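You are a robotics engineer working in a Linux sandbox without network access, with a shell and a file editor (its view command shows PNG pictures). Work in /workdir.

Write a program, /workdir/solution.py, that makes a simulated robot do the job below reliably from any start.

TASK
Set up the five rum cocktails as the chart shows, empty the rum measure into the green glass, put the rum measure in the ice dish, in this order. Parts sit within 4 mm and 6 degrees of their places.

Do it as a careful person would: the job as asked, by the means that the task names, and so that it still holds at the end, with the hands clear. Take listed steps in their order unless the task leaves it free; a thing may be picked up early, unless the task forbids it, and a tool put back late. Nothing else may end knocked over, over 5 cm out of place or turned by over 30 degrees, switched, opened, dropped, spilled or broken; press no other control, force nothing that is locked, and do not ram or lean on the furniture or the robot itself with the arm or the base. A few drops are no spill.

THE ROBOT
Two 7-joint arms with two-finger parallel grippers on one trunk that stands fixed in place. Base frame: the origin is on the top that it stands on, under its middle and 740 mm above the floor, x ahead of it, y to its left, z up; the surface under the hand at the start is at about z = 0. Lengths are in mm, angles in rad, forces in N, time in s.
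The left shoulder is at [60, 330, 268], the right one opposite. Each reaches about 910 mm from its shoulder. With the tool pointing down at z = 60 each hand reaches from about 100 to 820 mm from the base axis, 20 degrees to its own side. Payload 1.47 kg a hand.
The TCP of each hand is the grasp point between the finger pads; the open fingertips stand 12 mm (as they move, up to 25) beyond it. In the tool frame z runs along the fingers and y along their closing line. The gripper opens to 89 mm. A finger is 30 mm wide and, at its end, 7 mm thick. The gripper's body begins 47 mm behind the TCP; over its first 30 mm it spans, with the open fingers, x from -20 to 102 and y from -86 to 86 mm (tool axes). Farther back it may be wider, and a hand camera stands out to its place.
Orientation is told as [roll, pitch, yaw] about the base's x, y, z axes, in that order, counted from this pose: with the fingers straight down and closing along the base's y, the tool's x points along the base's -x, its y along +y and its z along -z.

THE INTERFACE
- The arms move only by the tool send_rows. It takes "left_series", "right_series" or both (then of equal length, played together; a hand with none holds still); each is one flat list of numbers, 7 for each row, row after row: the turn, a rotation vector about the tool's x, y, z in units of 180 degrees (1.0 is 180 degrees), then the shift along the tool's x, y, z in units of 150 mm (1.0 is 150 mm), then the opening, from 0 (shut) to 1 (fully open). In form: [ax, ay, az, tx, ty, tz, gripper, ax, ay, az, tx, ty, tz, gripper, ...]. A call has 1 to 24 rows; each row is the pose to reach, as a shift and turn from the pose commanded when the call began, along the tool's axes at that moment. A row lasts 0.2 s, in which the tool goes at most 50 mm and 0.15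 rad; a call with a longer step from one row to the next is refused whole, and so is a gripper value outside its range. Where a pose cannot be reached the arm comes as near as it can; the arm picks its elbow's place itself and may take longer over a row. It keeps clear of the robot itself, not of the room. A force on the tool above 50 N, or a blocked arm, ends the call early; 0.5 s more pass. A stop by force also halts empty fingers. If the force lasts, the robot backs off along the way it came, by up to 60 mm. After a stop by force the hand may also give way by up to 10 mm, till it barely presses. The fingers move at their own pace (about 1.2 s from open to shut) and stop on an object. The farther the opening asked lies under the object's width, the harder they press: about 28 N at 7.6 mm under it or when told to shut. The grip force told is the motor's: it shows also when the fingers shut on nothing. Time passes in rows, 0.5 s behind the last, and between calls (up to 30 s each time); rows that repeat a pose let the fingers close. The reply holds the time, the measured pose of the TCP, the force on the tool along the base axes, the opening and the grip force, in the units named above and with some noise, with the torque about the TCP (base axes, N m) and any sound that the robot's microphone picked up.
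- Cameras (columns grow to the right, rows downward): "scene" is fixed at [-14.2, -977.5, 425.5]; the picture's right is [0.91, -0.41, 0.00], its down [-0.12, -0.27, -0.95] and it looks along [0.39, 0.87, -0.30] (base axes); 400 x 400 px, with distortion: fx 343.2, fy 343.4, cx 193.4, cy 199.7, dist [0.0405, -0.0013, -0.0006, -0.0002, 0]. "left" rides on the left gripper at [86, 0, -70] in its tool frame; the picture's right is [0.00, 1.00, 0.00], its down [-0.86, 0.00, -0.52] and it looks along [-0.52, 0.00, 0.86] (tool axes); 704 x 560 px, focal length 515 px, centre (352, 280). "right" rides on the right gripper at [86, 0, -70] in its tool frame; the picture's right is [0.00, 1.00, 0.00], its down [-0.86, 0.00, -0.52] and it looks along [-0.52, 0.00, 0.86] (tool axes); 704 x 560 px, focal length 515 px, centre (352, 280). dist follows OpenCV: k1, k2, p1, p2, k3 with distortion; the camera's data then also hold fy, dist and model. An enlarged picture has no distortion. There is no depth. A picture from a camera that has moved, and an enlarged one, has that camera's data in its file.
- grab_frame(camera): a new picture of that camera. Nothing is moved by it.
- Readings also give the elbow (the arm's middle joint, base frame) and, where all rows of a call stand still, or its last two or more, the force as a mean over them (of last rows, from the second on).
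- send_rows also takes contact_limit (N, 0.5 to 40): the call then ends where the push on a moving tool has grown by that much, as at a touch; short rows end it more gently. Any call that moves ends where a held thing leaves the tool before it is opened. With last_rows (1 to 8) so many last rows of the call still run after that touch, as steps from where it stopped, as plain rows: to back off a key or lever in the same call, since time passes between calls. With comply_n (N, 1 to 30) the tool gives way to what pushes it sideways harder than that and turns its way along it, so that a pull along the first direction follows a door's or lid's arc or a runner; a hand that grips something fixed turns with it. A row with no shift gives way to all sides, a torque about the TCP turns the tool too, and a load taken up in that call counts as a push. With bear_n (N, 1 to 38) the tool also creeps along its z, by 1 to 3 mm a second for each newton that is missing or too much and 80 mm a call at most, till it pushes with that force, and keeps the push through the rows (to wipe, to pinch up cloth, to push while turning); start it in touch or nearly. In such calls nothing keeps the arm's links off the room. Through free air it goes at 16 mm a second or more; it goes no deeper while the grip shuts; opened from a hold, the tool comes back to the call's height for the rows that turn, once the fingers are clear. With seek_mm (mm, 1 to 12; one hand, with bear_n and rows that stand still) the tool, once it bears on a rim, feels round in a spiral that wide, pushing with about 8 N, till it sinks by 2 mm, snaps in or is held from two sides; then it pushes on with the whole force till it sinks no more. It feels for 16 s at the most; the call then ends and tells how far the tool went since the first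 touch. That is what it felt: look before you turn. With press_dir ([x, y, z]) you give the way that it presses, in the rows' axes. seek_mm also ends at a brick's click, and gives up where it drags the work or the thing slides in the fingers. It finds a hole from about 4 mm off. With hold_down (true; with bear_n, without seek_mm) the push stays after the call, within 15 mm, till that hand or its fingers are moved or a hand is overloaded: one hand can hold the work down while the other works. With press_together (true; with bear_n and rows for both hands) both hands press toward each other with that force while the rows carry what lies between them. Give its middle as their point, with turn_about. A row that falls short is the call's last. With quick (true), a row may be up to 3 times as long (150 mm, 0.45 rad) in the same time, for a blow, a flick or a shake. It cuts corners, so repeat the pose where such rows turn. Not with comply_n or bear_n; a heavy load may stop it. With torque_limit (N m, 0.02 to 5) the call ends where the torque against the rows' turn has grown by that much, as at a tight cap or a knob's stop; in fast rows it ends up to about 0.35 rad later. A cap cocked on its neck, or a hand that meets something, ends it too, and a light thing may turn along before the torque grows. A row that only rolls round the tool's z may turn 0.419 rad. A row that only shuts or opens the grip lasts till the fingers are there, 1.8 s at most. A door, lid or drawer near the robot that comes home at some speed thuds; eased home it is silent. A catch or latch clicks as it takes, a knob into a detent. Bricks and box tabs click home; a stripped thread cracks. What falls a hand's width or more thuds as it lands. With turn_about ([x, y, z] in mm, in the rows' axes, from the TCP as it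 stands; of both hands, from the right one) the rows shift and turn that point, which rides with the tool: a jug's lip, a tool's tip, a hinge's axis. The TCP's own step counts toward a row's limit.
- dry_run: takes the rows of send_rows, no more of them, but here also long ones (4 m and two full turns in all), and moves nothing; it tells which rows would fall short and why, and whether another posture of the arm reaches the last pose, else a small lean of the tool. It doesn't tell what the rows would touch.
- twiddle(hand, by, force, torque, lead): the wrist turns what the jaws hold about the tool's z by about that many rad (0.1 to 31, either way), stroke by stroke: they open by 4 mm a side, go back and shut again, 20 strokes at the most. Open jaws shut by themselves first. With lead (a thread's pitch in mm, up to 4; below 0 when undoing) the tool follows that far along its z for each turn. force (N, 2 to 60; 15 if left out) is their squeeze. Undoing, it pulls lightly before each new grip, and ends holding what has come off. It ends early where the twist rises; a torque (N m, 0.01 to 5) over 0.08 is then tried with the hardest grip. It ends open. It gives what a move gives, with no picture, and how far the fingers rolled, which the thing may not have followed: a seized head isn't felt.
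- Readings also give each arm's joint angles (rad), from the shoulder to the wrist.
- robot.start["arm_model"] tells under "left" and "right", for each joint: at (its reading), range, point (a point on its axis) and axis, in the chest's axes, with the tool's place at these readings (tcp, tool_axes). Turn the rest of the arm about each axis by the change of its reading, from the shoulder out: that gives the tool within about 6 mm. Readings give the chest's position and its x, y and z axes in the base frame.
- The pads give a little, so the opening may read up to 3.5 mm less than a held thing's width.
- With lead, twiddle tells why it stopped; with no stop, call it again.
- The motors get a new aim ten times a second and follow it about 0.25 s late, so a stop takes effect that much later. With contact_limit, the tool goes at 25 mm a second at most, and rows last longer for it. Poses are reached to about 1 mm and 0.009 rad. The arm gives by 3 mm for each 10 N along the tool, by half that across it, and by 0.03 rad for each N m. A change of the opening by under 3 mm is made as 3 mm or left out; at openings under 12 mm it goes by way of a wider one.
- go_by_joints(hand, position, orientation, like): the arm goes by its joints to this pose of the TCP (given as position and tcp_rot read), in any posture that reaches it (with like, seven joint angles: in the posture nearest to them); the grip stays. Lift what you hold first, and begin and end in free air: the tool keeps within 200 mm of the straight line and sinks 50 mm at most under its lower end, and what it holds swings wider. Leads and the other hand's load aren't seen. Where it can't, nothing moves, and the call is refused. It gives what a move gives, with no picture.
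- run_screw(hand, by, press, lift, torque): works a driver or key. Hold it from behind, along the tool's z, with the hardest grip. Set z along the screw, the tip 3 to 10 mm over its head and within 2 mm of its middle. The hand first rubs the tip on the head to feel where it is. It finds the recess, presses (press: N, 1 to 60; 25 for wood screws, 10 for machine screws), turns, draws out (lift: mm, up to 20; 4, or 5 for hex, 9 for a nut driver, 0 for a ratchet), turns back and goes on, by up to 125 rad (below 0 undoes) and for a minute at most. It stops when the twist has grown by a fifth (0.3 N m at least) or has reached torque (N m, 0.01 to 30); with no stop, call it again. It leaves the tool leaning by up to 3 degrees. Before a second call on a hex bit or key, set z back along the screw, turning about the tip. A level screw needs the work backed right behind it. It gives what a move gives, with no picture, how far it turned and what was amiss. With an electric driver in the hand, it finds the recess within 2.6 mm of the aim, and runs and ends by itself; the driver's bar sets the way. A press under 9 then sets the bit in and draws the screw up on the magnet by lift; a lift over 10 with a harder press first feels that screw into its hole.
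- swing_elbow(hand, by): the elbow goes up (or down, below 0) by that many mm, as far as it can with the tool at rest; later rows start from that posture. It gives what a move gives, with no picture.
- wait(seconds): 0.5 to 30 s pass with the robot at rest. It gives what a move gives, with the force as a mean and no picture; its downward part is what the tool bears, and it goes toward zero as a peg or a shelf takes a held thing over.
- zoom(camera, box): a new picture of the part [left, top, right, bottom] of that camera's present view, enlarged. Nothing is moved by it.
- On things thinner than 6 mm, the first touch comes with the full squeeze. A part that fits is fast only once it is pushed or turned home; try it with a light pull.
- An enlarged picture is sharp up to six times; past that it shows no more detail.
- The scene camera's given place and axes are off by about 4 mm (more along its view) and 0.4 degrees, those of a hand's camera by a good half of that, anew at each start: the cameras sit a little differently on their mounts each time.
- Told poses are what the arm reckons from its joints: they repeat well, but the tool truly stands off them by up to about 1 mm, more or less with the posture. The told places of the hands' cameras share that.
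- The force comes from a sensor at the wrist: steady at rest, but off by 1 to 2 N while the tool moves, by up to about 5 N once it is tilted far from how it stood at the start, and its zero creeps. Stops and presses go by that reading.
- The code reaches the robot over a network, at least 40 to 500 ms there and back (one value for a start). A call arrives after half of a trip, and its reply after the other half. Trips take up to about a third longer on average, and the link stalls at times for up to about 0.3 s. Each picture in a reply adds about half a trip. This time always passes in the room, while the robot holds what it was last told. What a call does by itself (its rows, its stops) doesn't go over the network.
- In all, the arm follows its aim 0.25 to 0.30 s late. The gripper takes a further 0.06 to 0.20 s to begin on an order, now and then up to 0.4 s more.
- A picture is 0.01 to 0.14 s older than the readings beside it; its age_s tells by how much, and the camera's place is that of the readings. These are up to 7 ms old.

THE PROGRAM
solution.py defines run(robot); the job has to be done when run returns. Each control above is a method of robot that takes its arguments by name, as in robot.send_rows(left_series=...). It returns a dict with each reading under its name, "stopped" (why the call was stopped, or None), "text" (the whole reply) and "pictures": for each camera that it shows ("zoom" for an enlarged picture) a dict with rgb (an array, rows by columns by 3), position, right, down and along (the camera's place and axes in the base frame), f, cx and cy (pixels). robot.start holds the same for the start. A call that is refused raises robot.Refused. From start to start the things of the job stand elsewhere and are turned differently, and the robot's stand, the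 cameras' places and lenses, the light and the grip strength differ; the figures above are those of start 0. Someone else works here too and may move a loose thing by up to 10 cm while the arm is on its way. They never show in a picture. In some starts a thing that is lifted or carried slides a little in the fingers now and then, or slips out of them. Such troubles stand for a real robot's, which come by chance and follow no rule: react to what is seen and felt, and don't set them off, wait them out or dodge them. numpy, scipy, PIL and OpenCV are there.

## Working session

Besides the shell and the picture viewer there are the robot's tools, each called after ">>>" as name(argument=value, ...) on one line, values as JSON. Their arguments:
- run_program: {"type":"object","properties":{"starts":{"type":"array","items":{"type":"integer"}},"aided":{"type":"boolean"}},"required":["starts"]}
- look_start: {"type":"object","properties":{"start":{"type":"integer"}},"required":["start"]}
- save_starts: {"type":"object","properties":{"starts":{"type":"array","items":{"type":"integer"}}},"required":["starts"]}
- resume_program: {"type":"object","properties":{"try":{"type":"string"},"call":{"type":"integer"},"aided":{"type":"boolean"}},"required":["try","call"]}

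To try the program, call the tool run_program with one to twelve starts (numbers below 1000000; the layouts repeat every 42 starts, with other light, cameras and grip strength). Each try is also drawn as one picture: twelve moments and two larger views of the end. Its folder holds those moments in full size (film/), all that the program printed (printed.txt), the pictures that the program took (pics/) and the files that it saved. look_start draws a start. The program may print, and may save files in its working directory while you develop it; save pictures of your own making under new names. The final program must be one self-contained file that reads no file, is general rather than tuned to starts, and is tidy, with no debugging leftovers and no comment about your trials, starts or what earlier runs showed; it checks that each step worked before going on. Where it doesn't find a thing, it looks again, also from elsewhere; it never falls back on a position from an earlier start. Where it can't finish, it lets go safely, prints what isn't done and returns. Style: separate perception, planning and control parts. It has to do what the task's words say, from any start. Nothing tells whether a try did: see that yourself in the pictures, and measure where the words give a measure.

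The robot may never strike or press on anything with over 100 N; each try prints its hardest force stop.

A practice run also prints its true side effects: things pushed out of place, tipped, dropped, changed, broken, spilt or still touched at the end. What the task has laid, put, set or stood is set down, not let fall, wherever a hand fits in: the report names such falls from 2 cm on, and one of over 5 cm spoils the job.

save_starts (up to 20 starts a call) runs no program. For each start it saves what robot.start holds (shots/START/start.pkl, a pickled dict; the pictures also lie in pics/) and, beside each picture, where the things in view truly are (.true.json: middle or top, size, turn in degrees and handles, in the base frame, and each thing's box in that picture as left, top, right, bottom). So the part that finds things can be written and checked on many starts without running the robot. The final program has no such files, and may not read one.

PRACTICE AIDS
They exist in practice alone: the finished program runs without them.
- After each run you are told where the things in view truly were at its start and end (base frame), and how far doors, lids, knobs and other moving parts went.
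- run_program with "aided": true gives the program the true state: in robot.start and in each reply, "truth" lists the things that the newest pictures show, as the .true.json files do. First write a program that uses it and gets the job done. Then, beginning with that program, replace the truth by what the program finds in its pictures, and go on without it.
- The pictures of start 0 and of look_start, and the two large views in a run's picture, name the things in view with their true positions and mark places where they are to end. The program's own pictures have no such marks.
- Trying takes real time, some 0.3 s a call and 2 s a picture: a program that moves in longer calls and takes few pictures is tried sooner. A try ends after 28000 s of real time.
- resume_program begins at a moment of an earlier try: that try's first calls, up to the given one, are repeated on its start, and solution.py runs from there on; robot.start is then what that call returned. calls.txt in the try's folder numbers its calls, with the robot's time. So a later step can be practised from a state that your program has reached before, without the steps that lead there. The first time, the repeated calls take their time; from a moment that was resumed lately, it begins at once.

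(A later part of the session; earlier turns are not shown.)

```bash
cd /workdir && cat src/5_job.py
```

```text
# ======================================================================================
# The job
# ======================================================================================

SURVEYS = (  # the spots of the left half over which the camera is held, and its height there
    ([(330, 70), (280, 270), (340, 470), (290, 660)], 520),
    ([(240, 100), (400, 200), (220, 420), (400, 560), (260, 700)], 440),
)
VIEWPOINTS = (  # for a search about one place: the camera's distance and the hand's tilt
    (430, CAMERA_SLANT), (400, 0.2), (400, 0.9), (300, 0.1), (330, 0.7),
)
TRIES = 6


class Bartender:
    def __init__(self, robot):
        self.hands = [Hand(robot, "left"), Hand(robot, "right")]
        self.mishaps = Trouble, robot.Refused
        self.world = World()
        self.grasp = None  # of what is being carried
        self.spilt = False
        self.searches = Counter()  # by the name of what was missing
        self.vain_searches = 0
        self.compared = []  # the pairs of colours whose glasses have been told apart close up

    def make_ready(self, hand):
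        """Get the other arm out of the way, and this one over the counter."""
        room = Room(self.world)
        for other in self.hands:
            if other is not hand:
                other.park(room)
        hand.get_ready(room)

    # ---- looking

    def look_at(self, point, distance, tilt=CAMERA_SLANT, headings=ANY_HEADING):
        """A view of a point by the hand on its side, else by the other; none if neither can.
        For a close view, the hand that is already over the counter comes first."""
        room, close = Room(self.world), distance < 300
        for hand in sorted(self.hands, key=lambda h: (close and h.parked, -h.outward * point[1])):
            ways = ways_to_look(hand.arm, room, point, distance, tilt, headings)
            if ways:
                self.make_ready(hand)
                hand.opening = FULL_OPENING
                if hand.travel(ways, room):
                    return [hand.look()]
        return []

    def look_around(self, near, repeats):
        """Yield sets of views with the area that they cover: first about a place, if one is
        given, then of the whole counter. A repeated search begins from another viewpoint."""
        if near is not None:
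            spot = at_height(near, 0)
            first, second, third = np.roll(VIEWPOINTS, -repeats, 0)[:3]
            views = self.look_at(spot, *first)
            yield views, (spot, 140.0)
            yield views + self.look_at(spot, *second) + self.look_at(spot, *third), (spot, 230.0)
        for spots, height in SURVEYS:
            views = []
            for side, (x, y) in product((1, -1), spots):
                spot = np.array([x, side * y, 0.0])
                views += self.look_at(spot, height, headings=[side * np.pi / 2])
            yield views, COUNTER

    def find(self, *names):
        """Make sure that it is known where the things of these names are."""
        world = self.world
        missing = world.lacks(names)
        if not missing:
            return
        first = missing[0]
        if self.vain_searches >= 3:
            raise Trouble(f"the search for the {first} is given up")
        was = world.last_seen.get(first) or world.get(HOLDERS.get(first))
        self.searches[first] += 1
        for views, area in self.look_around(was and was.foot, self.searches[first] - 1):
            if views:
                complete(world, views, area)
            print("found", "; ".join(f"{t.name} {t.foot[0]:.0f} {t.foot[1]:.0f} {np.degrees(t.yaw):.0f}" for t in world.things if not t.served))  #dev
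            if len(views) > 1:
                for name in world.lacks(names):
                    self.look_closer(find_fallen(world, views, area, name))
            if not world.lacks(names):
                return
        self.vain_searches += 1
        raise Trouble(f"there is no sign of the {' or the '.join(world.lacks(names))}")

    def look_closer(self, guesses):
        """Add to the world the first of the guesses that a close view bears out."""
        for guess in guesses:
            views = self.look_at(at_height(guess.middle, max(guess.outline[3], 60)), 245)
            if any(self.correct(view, guess) for view in views):
                self.world.add(guess)
                return

    def correct(self, view, thing):
        """Correct a thing's place by a close view. Returns whether the view shows it there."""
        if thing.kind == "board":
            for served in self.world.load_of(thing):
                view.hide(served.placed(body_of(served)))
        found = in_sight(view, thing) and locate(view, thing)
        if found:
            self.world.move(thing, found)
        return bool(found)

    def confirm(self, view, thing):
        """Like `correct`, but a thing that should show and does not has gone missing."""
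        seen = self.correct(view, thing)
        if not seen and in_sight(view, thing) and not dazzled(view, thing):
            self.world.forget(thing)
            raise Trouble(f"the {thing.name} is not where it was")
        print("  out of sight", thing.name) if not seen else 0  #dev
        return seen

    def confirm_colour(self, view, glass):
        """Glare shifts hues. If a close view shows another glass's colour, both glasses are
        looked at from several sides, and get the colours that suit them best."""
        votes = colour_votes(view, glass)
        other = self.world.get(f"{COLOURS[votes.argmax()]} glass")
        pair = {glass.colour, other.colour}
        settled = other is glass or other.served or glass.served or pair in self.compared
        if votes.max() > 10 and not settled:
            if self.leaning(glass, other.colour) + self.leaning(other, glass.colour) > 0:
                glass.colour, other.colour = other.colour, glass.colour
            self.compared.append(pair)
            raise Trouble(f"the {glass.name} had to be told from the {other.name}")

    def leaning(self, glass, colour):
        """How much more a glass looks like a colour than like the one that it is taken for."""
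        views = [view for tilt in (0.2, CAMERA_SLANT, 0.9)
                 for view in self.look_at(glass.foot + GLASS_HEIGHT * UP, 245, tilt)
                 if self.correct(view, glass)]
        likeness = colour_likeness(views, glass)
        print("  likeness", glass.name, len(views), likeness, [colour_votes(v, glass).round().tolist() for v in views])  #dev
        return likeness[colour] - likeness[glass.colour]

    def check(self, hand, thing):
        """Make sure that a thing stands where it was let go, looking from elsewhere if need be."""
        if not self.correct(hand.look(), thing):
            middle = at_height(thing.middle, thing.outline[3])
            views = (view for tilt in (0.3, 0.0, 0.6) for view in self.look_at(middle, 260, tilt))
            if not any(self.correct(view, thing) for view in views):
                self.world.forget(thing)
                raise Trouble(f"the {thing.name} is not where it was let go")

    # ---- taking, carrying and setting down

    def arrange(self, things, stages):
        """The best plan that the robot agrees to, with its hand made ready."""
        hands = {hand.arm: hand for hand in self.hands}
        plans = plans_for(hands, self.world, things, stages)
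        for plan in sorted(plans, key=lambda plan: 0.1 * hands[plan.arm].parked - plan.merit)[:10]:
            hand, room = hands[plan.arm], Room(self.world, [plan.thing])
            self.make_ready(hand)
            if all(hand.find_route(ways, room)[0] for ways in plan.ways[::-1]):
                print("plan", hand.side, plan.tilt, round(plan.merit, 2))  #dev
                return Grasp(hand, plan)
        raise Trouble(f"neither hand can do it with the {things[0].name} where it is")

    def go_on(self, grasp, **speed):
        """Go to where the next stage begins, and return its poses."""
        poses = grasp.hand.travel(grasp.ways.pop(0), Room(self.world, [grasp.thing]), **speed)
        if not poses:
            raise Trouble(f"the {grasp.hand.side} hand finds no way")
        return poses

    def grip(self, things, stages=()):
        """Grip one of the things in a way that suits the stages that are to follow."""
        grasp = self.arrange(things, stages)
        hand, thing, opening = grasp.hand, grasp.thing, grasp.hold.opening
        hand.set_opening(opening)
        self.go_on(grasp)
        self.world.failed_grips.append(grasp.pose_on(thing))  # till it has worked
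        for decisive in (self.world.holder(thing) or thing, thing):
            view = hand.look()
            self.confirm(view, decisive)
            if decisive is not thing:
                self.correct(view, thing)
            if thing.shape == "glass":
                self.confirm_colour(view, thing)
            hand.follow([hovering(grasp.pose_on(thing), opening, thing.outline[3])])
        if not grasp.close():
            self.world.forget(thing)
            raise Trouble(f"the fingers do not get hold of the {thing.name}")
        self.world.failed_grips.pop()
        self.grasp = grasp
        return grasp

    def take(self, things, stages, **speed):
        grasp = self.grip(things, stages)
        grasp.hand.shift(18 * UP, step=6)
        grasp.hand.rise(**speed)
        return grasp

    def bring(self, grasp, target, spot):
        """Carry the held thing to a spot over a target, looking at the target on the way down.
        `spot` is a function, as the target's place gets corrected."""
        self.go_on(grasp)
        grasp.inspect()
        seen = self.confirm(grasp.look(), target)
        grasp.move_to(spot())
        (self.correct if seen else self.confirm)(grasp.look(), target)

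    def let_go(self, grasp, foot, opening, lift):
        """Open the fingers and draw them up and off the thing, which is now at `foot`."""
        grasp.hand.set_opening(opening)
        grasp.thing.foot, self.grasp = foot, None
        grasp.hand.shift(lift * UP, step=12)

    def put_back(self, grasp):
        """Set the held thing down on a resting place, or where it is if none is in reach."""
        hand, thing, support = grasp.hand, grasp.thing, 0.0
        room = Room(self.world, [thing])
        hand.rise(**GENTLY)
        grasp.inspect()
        can_stand = grasp.hold.can_stand(grasp.tilt)
        for goal in resting_places(hand.arm, self.world, thing, can_stand, hand.place):
            ways = ways_onto(hand.arm, room, grasp.hold, grasp.tilt, goal)
            if hand.travel(ways, room, **GENTLY):
                hand.follow([grasp.pose_on(goal).shifted(30 * UP)], contact_limit=5)
                hand.settle(grasp.foot, goal.foot + 25 * UP, (0.5, 0.5, 2))
                thing.yaw, thing.lean, support = goal.yaw, goal.lean, goal.foot[2]
                break
        hand.lower(hand.in_base(grasp.foot)[2] + 20, 2, 3)
        self.let_go(grasp, at_height(hand.in_base(grasp.foot), support), grasp.hold.opening, 50)

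    def stand_up(self, vessel):
        """Stand up a vessel that has fallen over; it may first have to be laid in the open."""
        for _ in range(3):
            if vessel.lean:
                grasp = self.take([vessel], [], **GENTLY)
                self.put_back(grasp)
                self.check(grasp.hand, vessel)
        if vessel.lean:
            raise Trouble(f"the {vessel.name} is still on its side")

    def recover(self):
        """After a mishap, get the hands empty and up."""
        grasp = self.grasp
        if grasp and grasp.hand.holds(grasp.hold.width):
            self.put_back(grasp)
        elif grasp:
            thing, foot, self.grasp = grasp.thing, grasp.hand.in_base(grasp.foot), None
            thing.foot, thing.lean = at_height(foot, self.world.floor_at(foot, VESSEL_SIZE)), 0.0
            self.world.forget(thing)
            grasp.hand.rest(1.5)
            grasp.hand.look()  #dev
        for hand in self.hands:
            hand.rise()

    # ---- the steps

    def place_glass(self, colour):
        """Returns the glass, standing in its well."""
        world = self.world
        self.find(*STANDING)
        glass = world.get(f"{colour} glass")
        self.stand_up(glass)
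        if not glass.served and level_distance(glass.foot, world.well(colour)) > 3.5:
            grasp = self.take([glass], [lambda *how: ways_to(*how, world.well(colour), 0)])
            self.bring(grasp, world.get("board"), lambda: world.well(colour) + 20 * UP)
            groping = Groping(box(*[np.linspace(-5, 5, 21)] * 2, (0,)), 1.4, 1.2)
            grasp.insert(world.well(colour), BOARD_TOP - WELL_FLOOR, groping, (0.4, 0.4, 1.5), 3.0)
            self.let_go(grasp, world.well(colour), 70, 55)
            self.check(grasp.hand, glass)
            if level_distance(glass.foot, world.well(colour)) > 3.5:
                raise Trouble(f"the {glass.name} is not in its well")
        glass.served = True
        return glass

    def lower_ice_into(self, glass, yaw):
        """Let a block go as deep in the glass as the fingers reach. Returns the block."""
        if not self.world.loose("ice"):
            raise Trouble("there is no ice left")
        grasp = self.take(self.world.loose("ice"), [lambda arm, room, hold, tilt: ways_to(
            arm, Room(self.world, [glass]), hold, tilt, ice_release(glass, tilt), yaw)])
        hand, block = grasp.hand, grasp.thing
        self.bring(grasp, glass, lambda: glass.foot + (GLASS_HEIGHT + 10) * UP)
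        hand.settle(grasp.foot, glass.foot + (GLASS_HEIGHT + 7) * UP, (0.8, 0.8, 1.0))
        release = ice_release(glass, grasp.tilt)
        if hand.lower(grasp.height_over(release), 2, 3):
            print("  touched", hand.in_base(grasp.foot) - release)  #dev
            hand.shift(1.0 * UP)
        if grasp.height_over(release) > 9 or not hand.holds(ICE_SIDE):
            raise Trouble("the ice does not go into the glass")
        self.let_go(grasp, glass.foot + GLASS_FLOOR * UP, 35, 45)
        block.yaw, block.served = yaw, True
        self.check(hand, block)
        return block

    def add_ice(self, colour, turn):
        """If the block has turned as it fell, its glass is turned to make up for that."""
        glass = self.place_glass(colour)
        self.find("ice")
        yaw = self.world.get("board").yaw + turn
        block = self.world.served_with(glass, "ice") or self.lower_ice_into(glass, yaw)
        for _ in range(2):
            for view in self.look_at(glass.foot + GLASS_HEIGHT * UP, 210):
                if self.correct(view, block):
                    block.yaw = ice_yaw(view, block)
            error = wrap(yaw - block.yaw, np.pi / 2)
            if abs(error) < np.radians(3):
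                break
            print("  TURN", np.degrees(error))  #dev
            grasp = self.grip([glass])
            grasp.turn(error)
            block.yaw = yaw
            self.let_go(grasp, glass.foot, 70, 75)

    def garnish(self, colour, kind):
        world, glass = self.world, self.place_glass(colour)
        self.find(kind)
        yaw, slit = world.get("board").yaw + FRUIT_BEARING, FRUIT_SIZES[kind][2]
        grasp = self.take(world.loose(kind), [lambda arm, room, hold, tilt: ways_to(
            arm, Room(world, [glass]), hold, tilt, fruit_seat(glass, kind, yaw), yaw)])
        self.bring(grasp, glass, lambda: fruit_seat(glass, kind, yaw) + (slit + 9) * UP)
        seat, fruit = fruit_seat(glass, kind, yaw), grasp.thing
        groping = Groping(np.outer(np.linspace(-5, 5, 101), bearing(yaw)), 1.0, 0.45)
        grasp.insert(seat, slit, groping, (0.3, 0.8, 1.0), 1.5)
        self.let_go(grasp, seat, grasp.hold.opening, 28)
        fruit.yaw, fruit.served = yaw, True
        self.check(grasp.hand, fruit)

    def pour(self, grasp, glass):
        """The planned poses are corrected for where the glass is and how the measure sits."""
        hand, poses = grasp.hand, self.go_on(grasp, **GENTLY)
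        tilt, glass_was = grasp.tilt, glass.foot
        grasp.inspect(full=True)
        self.confirm(grasp.look(), glass)
        slide = grasp.foot - grasp.hold.foot(tilt)
        poses = [pose.shifted(glass.foot - glass_was - pose.axes @ slide) for pose in poses[1:]]
        spheres = spheres_at(poses, hand_spheres(grasp.hold.width))
        if Room(self.world, [grasp.thing]).gap(spheres).min() < 1 or not hand.can_follow(poses):
            raise Trouble(f"the {hand.side} hand cannot tip the measure there")
        hand.follow(poses[:1], **GENTLY)
        has_rum(v := hand.look(), held_fit(v, "measure", grasp.foot, grasp.axes, False))  #dev
        for seconds in (3, 6):
            hand.follow(poses[1:], step=6, turn=0.04)
            hand.rest(seconds)
            hand.follow(poses[-2::-1], step=15, turn=0.1)
            if not has_rum(*grasp.inspect()):
                return
        if abs(grasp.tilt - tilt) > 0.2:  # else it was tipped past level, and only drops show
            raise Trouble("the measure has turned in the fingers, and there is rum left in it")

    def set_in_dish(self, grasp, spot):
        grasp.insert(spot, 16, Groping(np.zeros((1, 3)), 1.0, 1.0), (0.5, 0.5, 2), 2.5)
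        self.let_go(grasp, spot, grasp.hold.opening, 50)
        self.check(grasp.hand, grasp.thing)

    def add_rum(self):
        """Empty the measure into the green glass and set it in the middle of the dish."""
        world, glass = self.world, self.place_glass("green")
        dish, measure = world.get("dish"), world.get("measure")

        def floor():
            return dish.point(0, 0, DISH_FLOOR)

        if measure.lean and not world.measure_empty:
            world.measure_empty = self.spilt = True
        self.stand_up(measure)
        if not world.measure_empty or level_distance(measure.foot, floor()) > 10:
            stages = [] if world.measure_empty else [lambda *how: ways_to_pour(*how, glass)]
            stages.append(lambda *how: ways_to(*how, floor(), 0))
            grasp = self.take([measure], stages, **GENTLY)
            if not world.measure_empty:
                self.pour(grasp, glass)
                world.measure_empty = True
            self.bring(grasp, dish, lambda: floor() + 26 * UP)
            self.set_in_dish(grasp, floor())
        for good_enough in (2.0, 2.5, 3.0):
            for view in self.look_at(floor() + MEASURE_HEIGHT * UP, 240):
                self.correct(view, measure)
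                self.correct(view, dish)
            error = floor() - measure.foot
            print("  off middle", error)  #dev
            if np.linalg.norm(error) < good_enough:
                return
            self.set_in_dish(self.grip([measure]), measure.foot + error)
        raise Trouble("the measure is not in the middle of the dish")

    def stand_clear(self):
        for hand in self.hands:
            hand.park(Room(self.world))

    def attempt(self, step, *arguments):
        """Do a step, beginning it anew after a mishap. Returns whether it got done."""
        for _ in range(TRIES):
            try:
                self.recover()
                step(*arguments)
                return True
            except self.mishaps as trouble:
                print(f"Trouble: {trouble}.")
        return False

    def serve(self):
        """Do the rounds in order. A step that fails gets a second chance at its round's end,
        when what was in its way may be gone."""
        rounds = [
            [(f"put the {colour} glass on the board", self.place_glass, colour)
             for colour in COLOURS],
            [(f"put ice into the {colour} glass", self.add_ice, colour, turn)
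             for colour, _, turn in CHART if turn is not None],
            [(f"put the {kind} on the {colour} glass", self.garnish, colour, kind)
             for colour, kind, _ in CHART],
            [("pour the rum and put the measure into the dish", self.add_rum)],
        ]
        for steps in rounds:
            for _ in range(2):
                steps[:] = [step for step in steps if not self.attempt(*step[1:])]
            if steps:
                break
        self.attempt(self.stand_clear)
        undone = [step[0] for steps in rounds for step in steps]
        undone += ["get the rum into the green glass: it was spilt"] * self.spilt
        print("Not done: " + "; ".join(undone) if undone else "All done.")


def run(robot):
    Bartender(robot).serve()
```

```bash
cd /workdir && cat src/4_control.py
```

```text
# ======================================================================================
# Control
# ======================================================================================

ROWS_PER_CALL = 24
TOUCHED = "as much as was asked"  # in the reply to a call that ended at its contact limit
PARKED_JOINTS = (0.43, -1.13, -0.92, 1.96, -0.88, 1.92, 0.87)  # elbow back and out of the way
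GENTLY = dict(step=18.0, turn=0.09)


class Hand:
    """One arm with its gripper and camera. It tracks the pose that it last commanded."""

    def __init__(self, robot, side):
        self.robot, self.side = robot, side
        self.arm = Arm(robot.start["arm_model"][side], np.array(robot.start["chest position"]))
        self.outward = np.sign(self.arm.shoulder[1])
        self.opening = FULL_OPENING
        self.parked = False
        self.accept(robot.start)
        picture = robot.start["pictures"][side]
        self.told_camera = self.camera = Camera.as_told(picture, self.place, self.axes)
        self.finger_pictures = [picture["rgb"]]

    # ---- readings

    def accept(self, reading):
        """Take the measured pose for the commanded one."""
        self.reading = reading
        self.aim_place, self.aim_axes = self.place, self.axes

    def read(self, name):
        return np.array(self.reading[f"{self.side}_{name}"], float)

    @property
    def place(self):
        return self.read("position")

    @property
    def axes(self):
        return Rotation.from_euler("xyz", self.read("tcp_rot")).as_matrix() @ TOOL_DOWN

    @property
    def pose(self):
        """The commanded pose."""
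        return Pose.of(self.aim_place, self.aim_axes)

    @property
    def twist(self):
        """Arm.twist of the present pose, on the side of the range where the wrist really is."""
        roll = self.arm.roll_sense * self.read("joint angles")[6]
        return roll + wrap(self.arm.twist(self.pose) - roll)

    def in_tool(self, point):
        return self.axes.T @ (point - self.place)

    def in_base(self, tool_point):
        return self.place + self.axes @ tool_point

    def rest(self, seconds=0.5):
        self.reading = self.robot.wait(seconds=seconds)

    def look(self):
        """Take a picture. The first few that show the fingers wide open calibrate the camera."""
        rgb = self.robot.grab_frame(camera=self.side)["pictures"][self.side]["rgb"]
        if self.read("width") > FULL_OPENING - 0.5 and len(self.finger_pictures) < 6:
            self.finger_pictures.append(rgb)
            self.camera = calibrated(self.told_camera, self.finger_pictures) or self.camera
        view = View(rgb, self.camera, self.place, self.axes)
        view.hide_fingers(float(self.read("width")))
        return view

    # ---- moves

    def series(self, poses):
        """The rows for the poses. Their turns run on smoothly past half a turn."""
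        rows, last = [], np.zeros(3)
        for pose in poses:
            turn = Rotation.from_matrix(self.aim_axes.T @ pose.axes).as_rotvec() / np.pi
            other = turn - 2 * turn / max(np.linalg.norm(turn), 1e-9)
            last = min((turn, other), key=lambda vector: np.linalg.norm(vector - last))
            shift = self.aim_axes.T @ (pose.place - self.aim_place) / 150
            rows += [*last, *shift, self.opening / FULL_OPENING]
        return {f"{self.side}_series": [float(value) for value in rows]}

    def can_follow(self, route, then=()):
        """Ask the robot whether a route, thinned out to fit a call, and more poses are in reach."""
        stride = -(-len(route) // (ROWS_PER_CALL - len(then)))
        try:
            reply = self.robot.dry_run(**self.series([*route[::-stride][::-1], *then]))
        except self.robot.Refused:
            return False
        return "fall short" not in reply["text"]

    def send(self, poses, **options):
        """Send one call. Returns whether it was ended by the touch that was asked for."""
        start, goal = self.aim_place, poses[-1]
        self.parked = False
        self.reading = self.robot.send_rows(**self.series(poses), **options)
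        why = self.reading["stopped"]
        if not why and np.linalg.norm(self.place - goal.place) < 10:
            self.aim_place, self.aim_axes = goal.place, goal.axes
            return False
        if why and TOUCHED in why:
            line = (goal.place - start) / max(np.linalg.norm(goal.place - start), 1e-6)
            self.aim_place = start + line * (line @ (self.place - start))
            if not np.allclose(goal.axes, self.aim_axes, atol=0.01):
                self.aim_axes = self.axes
            return True
        self.accept(self.reading)
        raise Trouble(why or f"the {self.side} arm fell short")

    def follow(self, poses, step=40.0, turn=0.13, **options):
        """Pass through the poses, easing in and out, by at most `step` mm and `turn` rad a row."""
        path = np.array([[*pose.place, *pose.angles] for pose in [self.pose, *poses]])
        path[:, 3] = np.unwrap(path[:, 3])
        legs = np.diff(path, axis=0)
        effort = np.max([np.linalg.norm(legs[:, :3], axis=1) / step,
                         np.abs(legs[:, 3:]) @ [1, 0.5, 0.5] / turn,
                         np.linalg.norm(legs[:, 3:], axis=1) / turn], 0)
        clock = np.concatenate([[0], np.cumsum(effort + 1e-9)])
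        calls = int(clock[-1] // (ROWS_PER_CALL - 4)) + 1
        span = clock[-1] / calls
        pace = np.array([0.4, *np.ones(int(np.ceil(max(span - 0.8, 0)))), 0.4, 0])
        for call in range(calls):
            moments = span * (call + np.cumsum(pace) / pace.sum())
            rows = np.stack([np.interp(moments, clock, column) for column in path.T], 1)
            if self.send([Pose(row[:3], *row[3:]) for row in rows], **options):
                return True
        return False

    def shift(self, by, **options):
        return self.follow([self.pose.shifted(by)], **options)

    def rise(self, height=CARRY_HEIGHT, **options):
        if self.aim_place[2] < height - 1:
            self.follow([self.pose.raised_to(height)], **options)

    def lower(self, by, limit, step=4.0):
        """Go down until the push grows by `limit`. Returns whether something was touched."""
        return self.shift(-by * UP, step=step, contact_limit=limit)

    def settle(self, tool_point, target, within):
        """Correct the arm's small following error until a point of the tool is at the target.

        The joints ignore very small steps, so each correction is made with a little hop.
        `within` holds the tolerances along the heading, across it and in height.
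        """
        frame = np.array([bearing(self.pose.heading), bearing(self.pose.heading + np.pi / 2), UP])
        for attempt in range(8):
            error = target - self.in_base(tool_point)
            if np.all(np.abs(frame @ error) < np.multiply(within, 1 + 0.1 * attempt)):
                break
            goal = self.pose.shifted(error * (1.0 if np.linalg.norm(error) > 1.2 else 0.7))
            self.send([goal.shifted(3 * UP), goal, goal, goal])

    def set_opening(self, opening):
        self.opening = opening
        self.send([self.pose])

    def holds(self, width):
        return self.read("finger_force") > 1.0 and abs(self.read("width") - width) < 4.0

    # ---- getting about

    def find_route(self, ways, room):
        """The best of the ways that the robot agrees to, and the route to it."""
        options = approaches(self.arm, room, self.pose, self.twist, ways, self.opening)
        for way, route in options[:16]:
            if self.can_follow(route, way.poses[1:] + [way.poses[-1].shifted(-6 * UP)]):
                return way, route
        return None, None

    def lift_elbow(self):
        """The plans count on a high elbow, but the arm lets it sag as the hand turns."""
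        height = self.read("elbow")[2]
        sag = self.arm.elbow_height(self.pose) - height
        if sag > 40 and height < 480:
            self.reading = self.robot.swing_elbow(hand=self.side, by=float(sag))
            print("  ELBOW", round(height), round(sag), round(self.read("elbow")[2]))  #dev

    def travel(self, ways, room, **speed):
        """Go to the first pose of one of the ways. Returns that way's poses, or None."""
        self.rise(**speed)
        self.lift_elbow()
        way, route = self.find_route(ways, room)
        if way:
            self.follow(route, **speed)
            self.lift_elbow()
        return way and way.poses

    def go_by_joints(self, pose, like):
        """Go to a pose with the tool straight down, in a posture like this one."""
        try:
            self.accept(self.robot.go_by_joints(
                hand=self.side, position=[float(value) for value in pose.place],
                orientation=[0.0, 0.0, float(wrap(pose.heading))], like=[float(v) for v in like]))
        except self.robot.Refused:
            return False
        return not self.reading["stopped"]

    def swing(self, pose, like, room):
        """Swing the empty hand by the joints; that is done high up and away from the charts."""
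        self.rise()
        x, y, z = self.aim_place
        if z > 300 and x < 420 and self.go_by_joints(pose, like):
            return True
        for place in np.array([(np.clip(x, 330, 400), y, 330), (370, self.outward * 200, 330),
                               (350, self.outward * 450, 360)]):
            heading = self.arm.azimuth(place) + np.pi + np.clip(self.twist, -2.6, 2.6)
            if self.travel([Way([Pose(place, heading)])], room) and self.go_by_joints(pose, like):
                return True
        return False

    def park(self, room):
        if not self.parked:
            spot = Pose(np.array([160.0, self.outward * 700, 340.0]), -self.outward * 1.8)
            self.parked = self.swing(spot, PARKED_JOINTS, room)
            print("park refused") if not self.parked else 0  #dev

    def get_ready(self, room):
        """Come over the counter, with the elbow up."""
        if self.parked or abs(self.read("joint angles")[2]) > 0.9:
            place = np.array([350.0, self.outward * 130, 320.0])
            pose = Pose(place, self.arm.azimuth(place) + np.pi)
            self.swing(pose, self.arm.postures([pose])[0][0], room)
            self.parked = False
        self.rise()


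class Grasp:
    """A thing in a hand, or about to be."""

    def __init__(self, hand, plan):
        self.hand, self.thing, self.hold, self.tilt = hand, plan.thing, plan.hold, plan.tilt
        self.foot = plan.hold.foot(plan.tilt)  # of the thing, in the tool's axes
        self.ways = list(plan.ways)  # for each stage that is to come

    @property
    def axes(self):
        """The thing's axes in the tool's."""
        return self.hold.axes(self.tilt)

    def pose_for(self, foot, yaw=None):
        """The pose near the present one in which the thing stands upright with its foot here."""
        heading = self.hand.pose.heading
        if yaw is not None:
            heading += wrap(yaw - heading, self.hold.turns[1])
        return aimed(heading, self.tilt).bringing(self.foot, foot)

    def pose_on(self, thing):
        """The pose near the present one that holds the thing where and as this one is."""
        if thing.lean:
            return self.hold.over_lying(thing, self.tilt).bringing(self.foot, thing.foot)
        return self.pose_for(thing.foot, thing.yaw)

    def height_over(self, point):
        return self.hand.in_base(self.foot)[2] - point[2]

    def look(self):
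        """A view that leaves out the held thing."""
        view = self.hand.look()
        body = self.foot + body_of(self.thing) @ self.axes.T
        view.hide(self.hand.place + body @ self.hand.axes.T)
        return view

    def inspect(self, full=False):
        """Look at a held glass or measure, and take note if it has slid in the fingers."""
        if self.thing.kind not in FLOORS or self.tilt < -1.0 or self.hold.roll:
            return None  # there is no view into a mouth
        view = self.hand.look()
        fit = held_fit(view, self.thing.kind, self.foot, self.axes, full)
        foot = self.hand.in_tool(fit.origin) * [1, 0, 1]
        tilt = Pose.of(foot, fit.axes.T @ view.tool).tilt
        print("  held", self.axes.T @ (foot - self.foot), round(np.degrees(tilt - self.tilt), 1), f"s{fit.support:.2f}")  #dev
        slid = np.linalg.norm(foot - self.foot) > 3 or abs(tilt - self.tilt) > 0.04
        if slid and fit.support > 0.35:
            self.foot, self.tilt = foot, tilt
            print("  SLID")  #dev
        return view, fit

    def move_to(self, foot):
        """Bring the thing's foot to a spot in the air. If it touches something, it has slid."""
        if self.hand.follow([self.pose_for(foot)], contact_limit=5):
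            print("  BUMP", self.hand.in_base(self.foot) - foot)  #dev
            self.hand.shift(10 * UP)
            self.inspect()

    def turn(self, by):
        """Turn the thing where it stands."""
        pose = self.hand.pose
        turned = replace(pose, heading=pose.heading + by)
        foot = pose.place + pose.axes @ self.foot
        self.hand.follow([turned.bringing(self.foot, foot)], turn=0.03)

    def close(self):
        """Go down round the thing and grip it. Returns whether it is in the fingers."""
        hand, thing, hold = self.hand, self.thing, self.hold
        if hand.lower(self.height_over(thing.foot), 4):
            return False
        hand.settle(self.foot, thing.foot, (1.0, 0.6, 0.7))
        for squeeze in hold.squeezes:
            hand.set_opening(squeeze)
            if hand.holds(hold.width):
                self.foot[[0, 2]] = hand.in_tool(thing.foot)[[0, 2]]
                return True
            hand.set_opening(hold.opening)
        return False

    def insert(self, seat, depth, groping, within, limit):
        """Lower the thing by `depth` till it rests in its seat, groping for that if need be."""
        hand = self.hand
        for _ in range(20):
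            self.inspect()
            over = seat + groping.aim() + (depth + 3.5) * UP
            self.move_to(over)
            hand.settle(self.foot, over, within)
            above = hand.pose
            if hand.lower(6.5, 0.7 * limit, 0.55 * limit) and self.height_over(seat) > depth - 2:
                print("  missed", at_height(over - seat, 0), hand.in_base(self.foot) - seat)  #dev
                groping.missed(hand.in_base(self.foot) - seat)
            elif hand.lower(self.height_over(seat) + 5, limit, limit):
                print("  insert", at_height(over - seat, 0), hand.in_base(self.foot) - seat, hand.read("contact_force"))  #dev
                if self.height_over(seat) < depth / 2:
                    return
            else: print("  no touch")  #dev
            hand.follow([above], step=5)
        raise Trouble(f"the {self.thing.name} does not go into its place")
```

```bash
cd /workdir && cat src/1_facts.py
```

```text
"""Five rum cocktails: glasses onto the tasting board, ice, fruit, then the rum.

The file has five parts: facts and geometry, perception, planning, control, and the job.
Lengths are in mm, angles in rad and forces in N; places are in the robot's base frame.
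"""
from collections import Counter
from copy import copy
from dataclasses import dataclass, replace
from functools import cached_property
from itertools import islice, product

import cv2
import numpy as np
from scipy import optimize
from scipy.spatial.transform import Rotation

# ======================================================================================
# Facts and geometry
# ======================================================================================

# The chart, in the order of the names on the board: glass, fruit, and the turn of the ice
# block against the board as the top view draws it (None: no ice).
CHART = (
    ("green", "lime", np.radians(0)),
    ("blue", "lime", np.radians(25)),
    ("orange", "orange", np.radians(50)),
    ("yellow", "pineapple", None),
    ("red", "lemon", None),
)
COLOURS = tuple(row[0] for row in CHART)
STANDING = ("board", "dish", "rack", "measure", *(f"{colour} glass" for colour in COLOURS))
NEEDED = Counter([*STANDING, *(row[1] for row in CHART),
                  *("ice" for row in CHART if row[2] is not None)])
FRUIT_BEARING = np.radians(30)  # where on the rim the top view draws the fruit

BOARD_HALF, BOARD_TOP = (240.0, 56.0), 22.0
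WELL_PITCH, WELL_OFFSET, WELL_RADIUS, WELL_FLOOR = 92.0, 12.0, 26.8, 13.0
LABEL_OFFSET, LABEL_HALF = -40.0, (42.0, 9.6)
GLASS_HEIGHT, GLASS_RADIUS, RIM_RADIUS = 82.0, 29.0, 27.9
FOOT_RADIUS, GLASS_FLOOR = 25.5, 14.5
ICE_SIDE = 31.0
DISH_HALF, DISH_TOP, DISH_FLOOR = 67.5, 14.0, 4.0
MEASURE_HEIGHT, MEASURE_RADIUS, MEASURE_FOOT_RADIUS = 56.0, 21.5, 17.0
RACK_HALF, RACK_TOP, RACK_FLOOR, RACK_PITCH = (34.0, 88.0), 17.0, 5.0, 34.0
FRUIT_THICKNESS, SLIT_RADIUS = 7.0, 26.9  # the latter: where the slit goes over a glass's wall
FRUIT_SIZES = {  # width, height and depth of the slit
    "lime": (44.0, 43.0, 24.5),
    "lemon": (50.0, 49.0, 27.5),
    "orange": (56.0, 55.0, 30.5),
    "pineapple": (50.0, 44.0, 24.0),
}
VESSELS = {  # height, and the radii of the rim and of the foot
    "glass": (GLASS_HEIGHT, GLASS_RADIUS, FOOT_RADIUS),
    "measure": (MEASURE_HEIGHT, MEASURE_RADIUS, MEASURE_FOOT_RADIUS),
}
VESSEL_SIZE = 45.0  # about that of either
HOLDERS = {"ice": "dish", **dict.fromkeys(FRUIT_SIZES, "rack")}

COUNTER = np.array([310.0, 0.0, 0.0]), (300.0, 860.0)  # middle and span of where things may be
CHART_FOOT, CHART_LEAN, CHART_HEIGHT = 500.0, np.radians(20), 265.0  # the charts stand behind this

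FULL_OPENING, FINGER_WIDTH = 88.9, 30.0
CAMERA_PLACE = np.array([85.7, 0.2, -70.6])  # in the tool's axes
CAMERA_SLANT = 0.544  # between the camera's view and the fingers
TOOL_DOWN = np.diag([-1.0, 1.0, -1.0])
UP = np.array([0.0, 0.0, 1.0])


class Trouble(Exception):
    """A step did not work out."""


def wrap(angle, period=2 * np.pi):
    return (angle + period / 2) % period - period / 2


def bearing(angle):
    """The level unit vector (or vectors) at this angle."""
    return np.stack([np.cos(angle), np.sin(angle), np.zeros_like(angle, float)], -1)


def upright(yaw):
    """The axes (columns) of something that stands upright."""
    return np.stack([bearing(yaw), bearing(yaw + np.pi / 2), UP], 1)


def yaw_of(axes):
    return float(np.arctan2(-axes[0, 1], axes[1, 1]))


def level_distance(a, b):
    return float(np.hypot(a[0] - b[0], a[1] - b[1]))


def at_height(point, z):
    return np.array([point[0], point[1], z], float)


def tip_reach(opening):
    """How far the fingertips stand beyond the TCP; they swing on parallel links."""
    return float(np.sqrt(55.0**2 - (opening / 2 - 9.0) ** 2) - 30.0)


@dataclass(frozen=True)
class Pose:
    """A pose of the TCP. The camera looks toward `heading`; a positive `tilt` raises the camera
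    over the fingers; `roll` takes the closing line out of level."""

    place: np.ndarray
    heading: float
    tilt: float = 0.0
    roll: float = 0.0

    @staticmethod
    def of(place, axes):
        return Pose(place, *Rotation.from_matrix(axes @ TOOL_DOWN).as_euler("ZYX"))

    @cached_property
    def axes(self):
        return Rotation.from_euler("ZYX", self.angles).as_matrix() @ TOOL_DOWN

    @property
    def angles(self):
        return np.array([self.heading, self.tilt, self.roll])

    def shifted(self, by):
        return replace(self, place=self.place + by)

    def raised_to(self, z):
        return replace(self, place=at_height(self.place, z))

    def bringing(self, tool_point, target):
        """This pose, shifted so that a point given in the tool's axes is at the target."""
        return replace(self, place=target - self.axes @ tool_point)


def aimed(heading, tilt=0.0, roll=0.0):
    return Pose(np.zeros(3), heading, tilt, roll)


@dataclass(eq=False)
class Thing:
    """Something on the counter: the middle of its underside, and its turn."""

    kind: str
    foot: np.ndarray
    yaw: float = 0.0
    colour: str = None  # of a glass
    served: bool = False  # it is on the board, or in or on a glass there
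    lean: float = 0.0  # of a vessel that has fallen over, with its mouth toward the yaw
    slot: int = None  # of fruit: where in the rack it stands, or stood

    @property
    def name(self):
        return f"{self.colour} glass" if self.colour else self.kind

    @property
    def shape(self):
        return f"lying {self.kind}" if self.lean else self.kind

    @property
    def axes(self):
        return Rotation.from_euler("ZY", [self.yaw, self.lean]).as_matrix()

    def point(self, x, y, z=0.0):
        return self.foot + self.axes @ (x, y, z)

    def placed(self, points):
        """Points that are given in the thing's own axes."""
        return self.foot + points @ self.axes.T

    def fallen_over(self):
        """This vessel lying on its side."""
        height, radius, foot_radius = VESSELS[self.kind]
        return replace(self, foot=self.foot + foot_radius * UP, served=False,
                       lean=np.pi / 2 - (radius - foot_radius) / height)

    @property
    def middle(self):
        """The middle of the outline."""
        return self.point(0, 0, VESSELS[self.kind][0] / 2) if self.lean else self.foot

    @property
    def outline(self):
        """Half length, half width and corner radius as seen from above, and the top's height."""
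        if self.kind in VESSELS:
            height, radius, _ = VESSELS[self.kind]
            shape = (height / 2, radius, 0, radius + 4) if self.lean else (0, 0, radius, height)
        elif self.kind in FRUIT_SIZES:
            width, height, _ = FRUIT_SIZES[self.kind]
            shape = width / 2, FRUIT_THICKNESS / 2, 0, height
        else:
            shape = {"board": (*BOARD_HALF, 0, BOARD_TOP), "rack": (*RACK_HALF, 0, RACK_TOP),
                     "dish": (DISH_HALF, DISH_HALF, 0, DISH_TOP),
                     "ice": (ICE_SIDE / 2, ICE_SIDE / 2, 0, ICE_SIDE)}[self.kind]
        return *shape[:3], self.foot[2] + shape[3]

    def gap_to(self, point):
        """How far a point is from the thing as seen from above; 0 over it."""
        half_x, half_y, radius, _ = self.outline
        beyond = np.abs((point - self.middle) @ upright(self.yaw))[:2] - (half_x, half_y)
        return max(float(np.linalg.norm(np.maximum(beyond, 0))) - radius, 0.0)


class World:
    """What is known about the things on the counter."""

    def __init__(self):
        self.things = []
        self.last_seen = {}  # things that have gone missing, by name
        self.failed_grips = []  # their poses; something unknown may be in the way there
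        self.measure_empty = False

    def get(self, name):
        return next((thing for thing in self.things if thing.name == name), None)

    def loose(self, name):
        """The things of this name that have not been served yet."""
        return [thing for thing in self.things if thing.name == name and not thing.served]

    def unserved(self, name):
        """How many things of this name are still to be served."""
        return NEEDED[name] - sum(thing.served for thing in self.things if thing.name == name)

    def lacks(self, names):
        """Those of the names of which a thing has gone missing, or is needed and not at hand."""
        return [name for name in names
                if name in self.last_seen or (self.unserved(name) and not self.loose(name))]

    def well(self, colour):
        along = (COLOURS.index(colour) - 2) * WELL_PITCH
        return self.get("board").point(along, WELL_OFFSET, WELL_FLOOR)

    def holder(self, thing):
        """The dish or the rack, for ice or fruit that is still in it."""
        holder = self.get(HOLDERS.get(thing.kind))
        return holder if holder and not thing.served and holder.gap_to(thing.foot) == 0 else None

    def floor_at(self, point, size):
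        """The height of what would carry a small thing of this size at a place."""
        board, dish = self.get("board"), self.get("dish")
        if board and board.gap_to(point) < size / 3:
            off_well = min(level_distance(point, self.well(colour)) for colour in COLOURS)
            return WELL_FLOOR if off_well < WELL_RADIUS - size / 2 else BOARD_TOP
        return DISH_FLOOR if dish and dish.gap_to(point) == 0 else 0.0

    def load_of(self, thing):
        """What lies in the dish or the rack, or has been served on the board."""
        if thing.kind == "board":
            return [other for other in self.things if other.served]
        return [other for other in self.things if self.holder(other) is thing]

    def served_with(self, glass, kind):
        """The ice in a glass, or the fruit on it."""
        return next((thing for thing in self.things if thing.served and thing.kind == kind
                     and level_distance(thing.foot, glass.foot) < WELL_PITCH / 2), None)

    def move(self, thing, found):
        """A thing has been seen better, or elsewhere; its load goes along with it."""
        for moved in [*self.load_of(thing), thing]:
            moved.foot = found.point(*(moved.foot - thing.foot) @ upright(thing.yaw))
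            moved.yaw += found.yaw - thing.yaw

    def forget(self, thing):
        """A thing is not where it was thought to be. A holder and its load go together."""
        holder = self.holder(thing) or thing
        for gone in [holder, *self.load_of(holder), thing]:
            if gone in self.things and (gone is thing or not gone.served):
                self.things.remove(gone)
                self.last_seen[gone.name] = gone
        self.last_seen[thing.name] = thing

    def add(self, thing):
        was = self.last_seen.pop(thing.name, None)
        if was and thing.kind == "board":
            self.move(was, thing)
        if was and thing.kind == "rack":  # its two ends look alike
            thing.yaw = was.yaw + wrap(thing.yaw - was.yaw, np.pi)
        self.things.append(thing)
```

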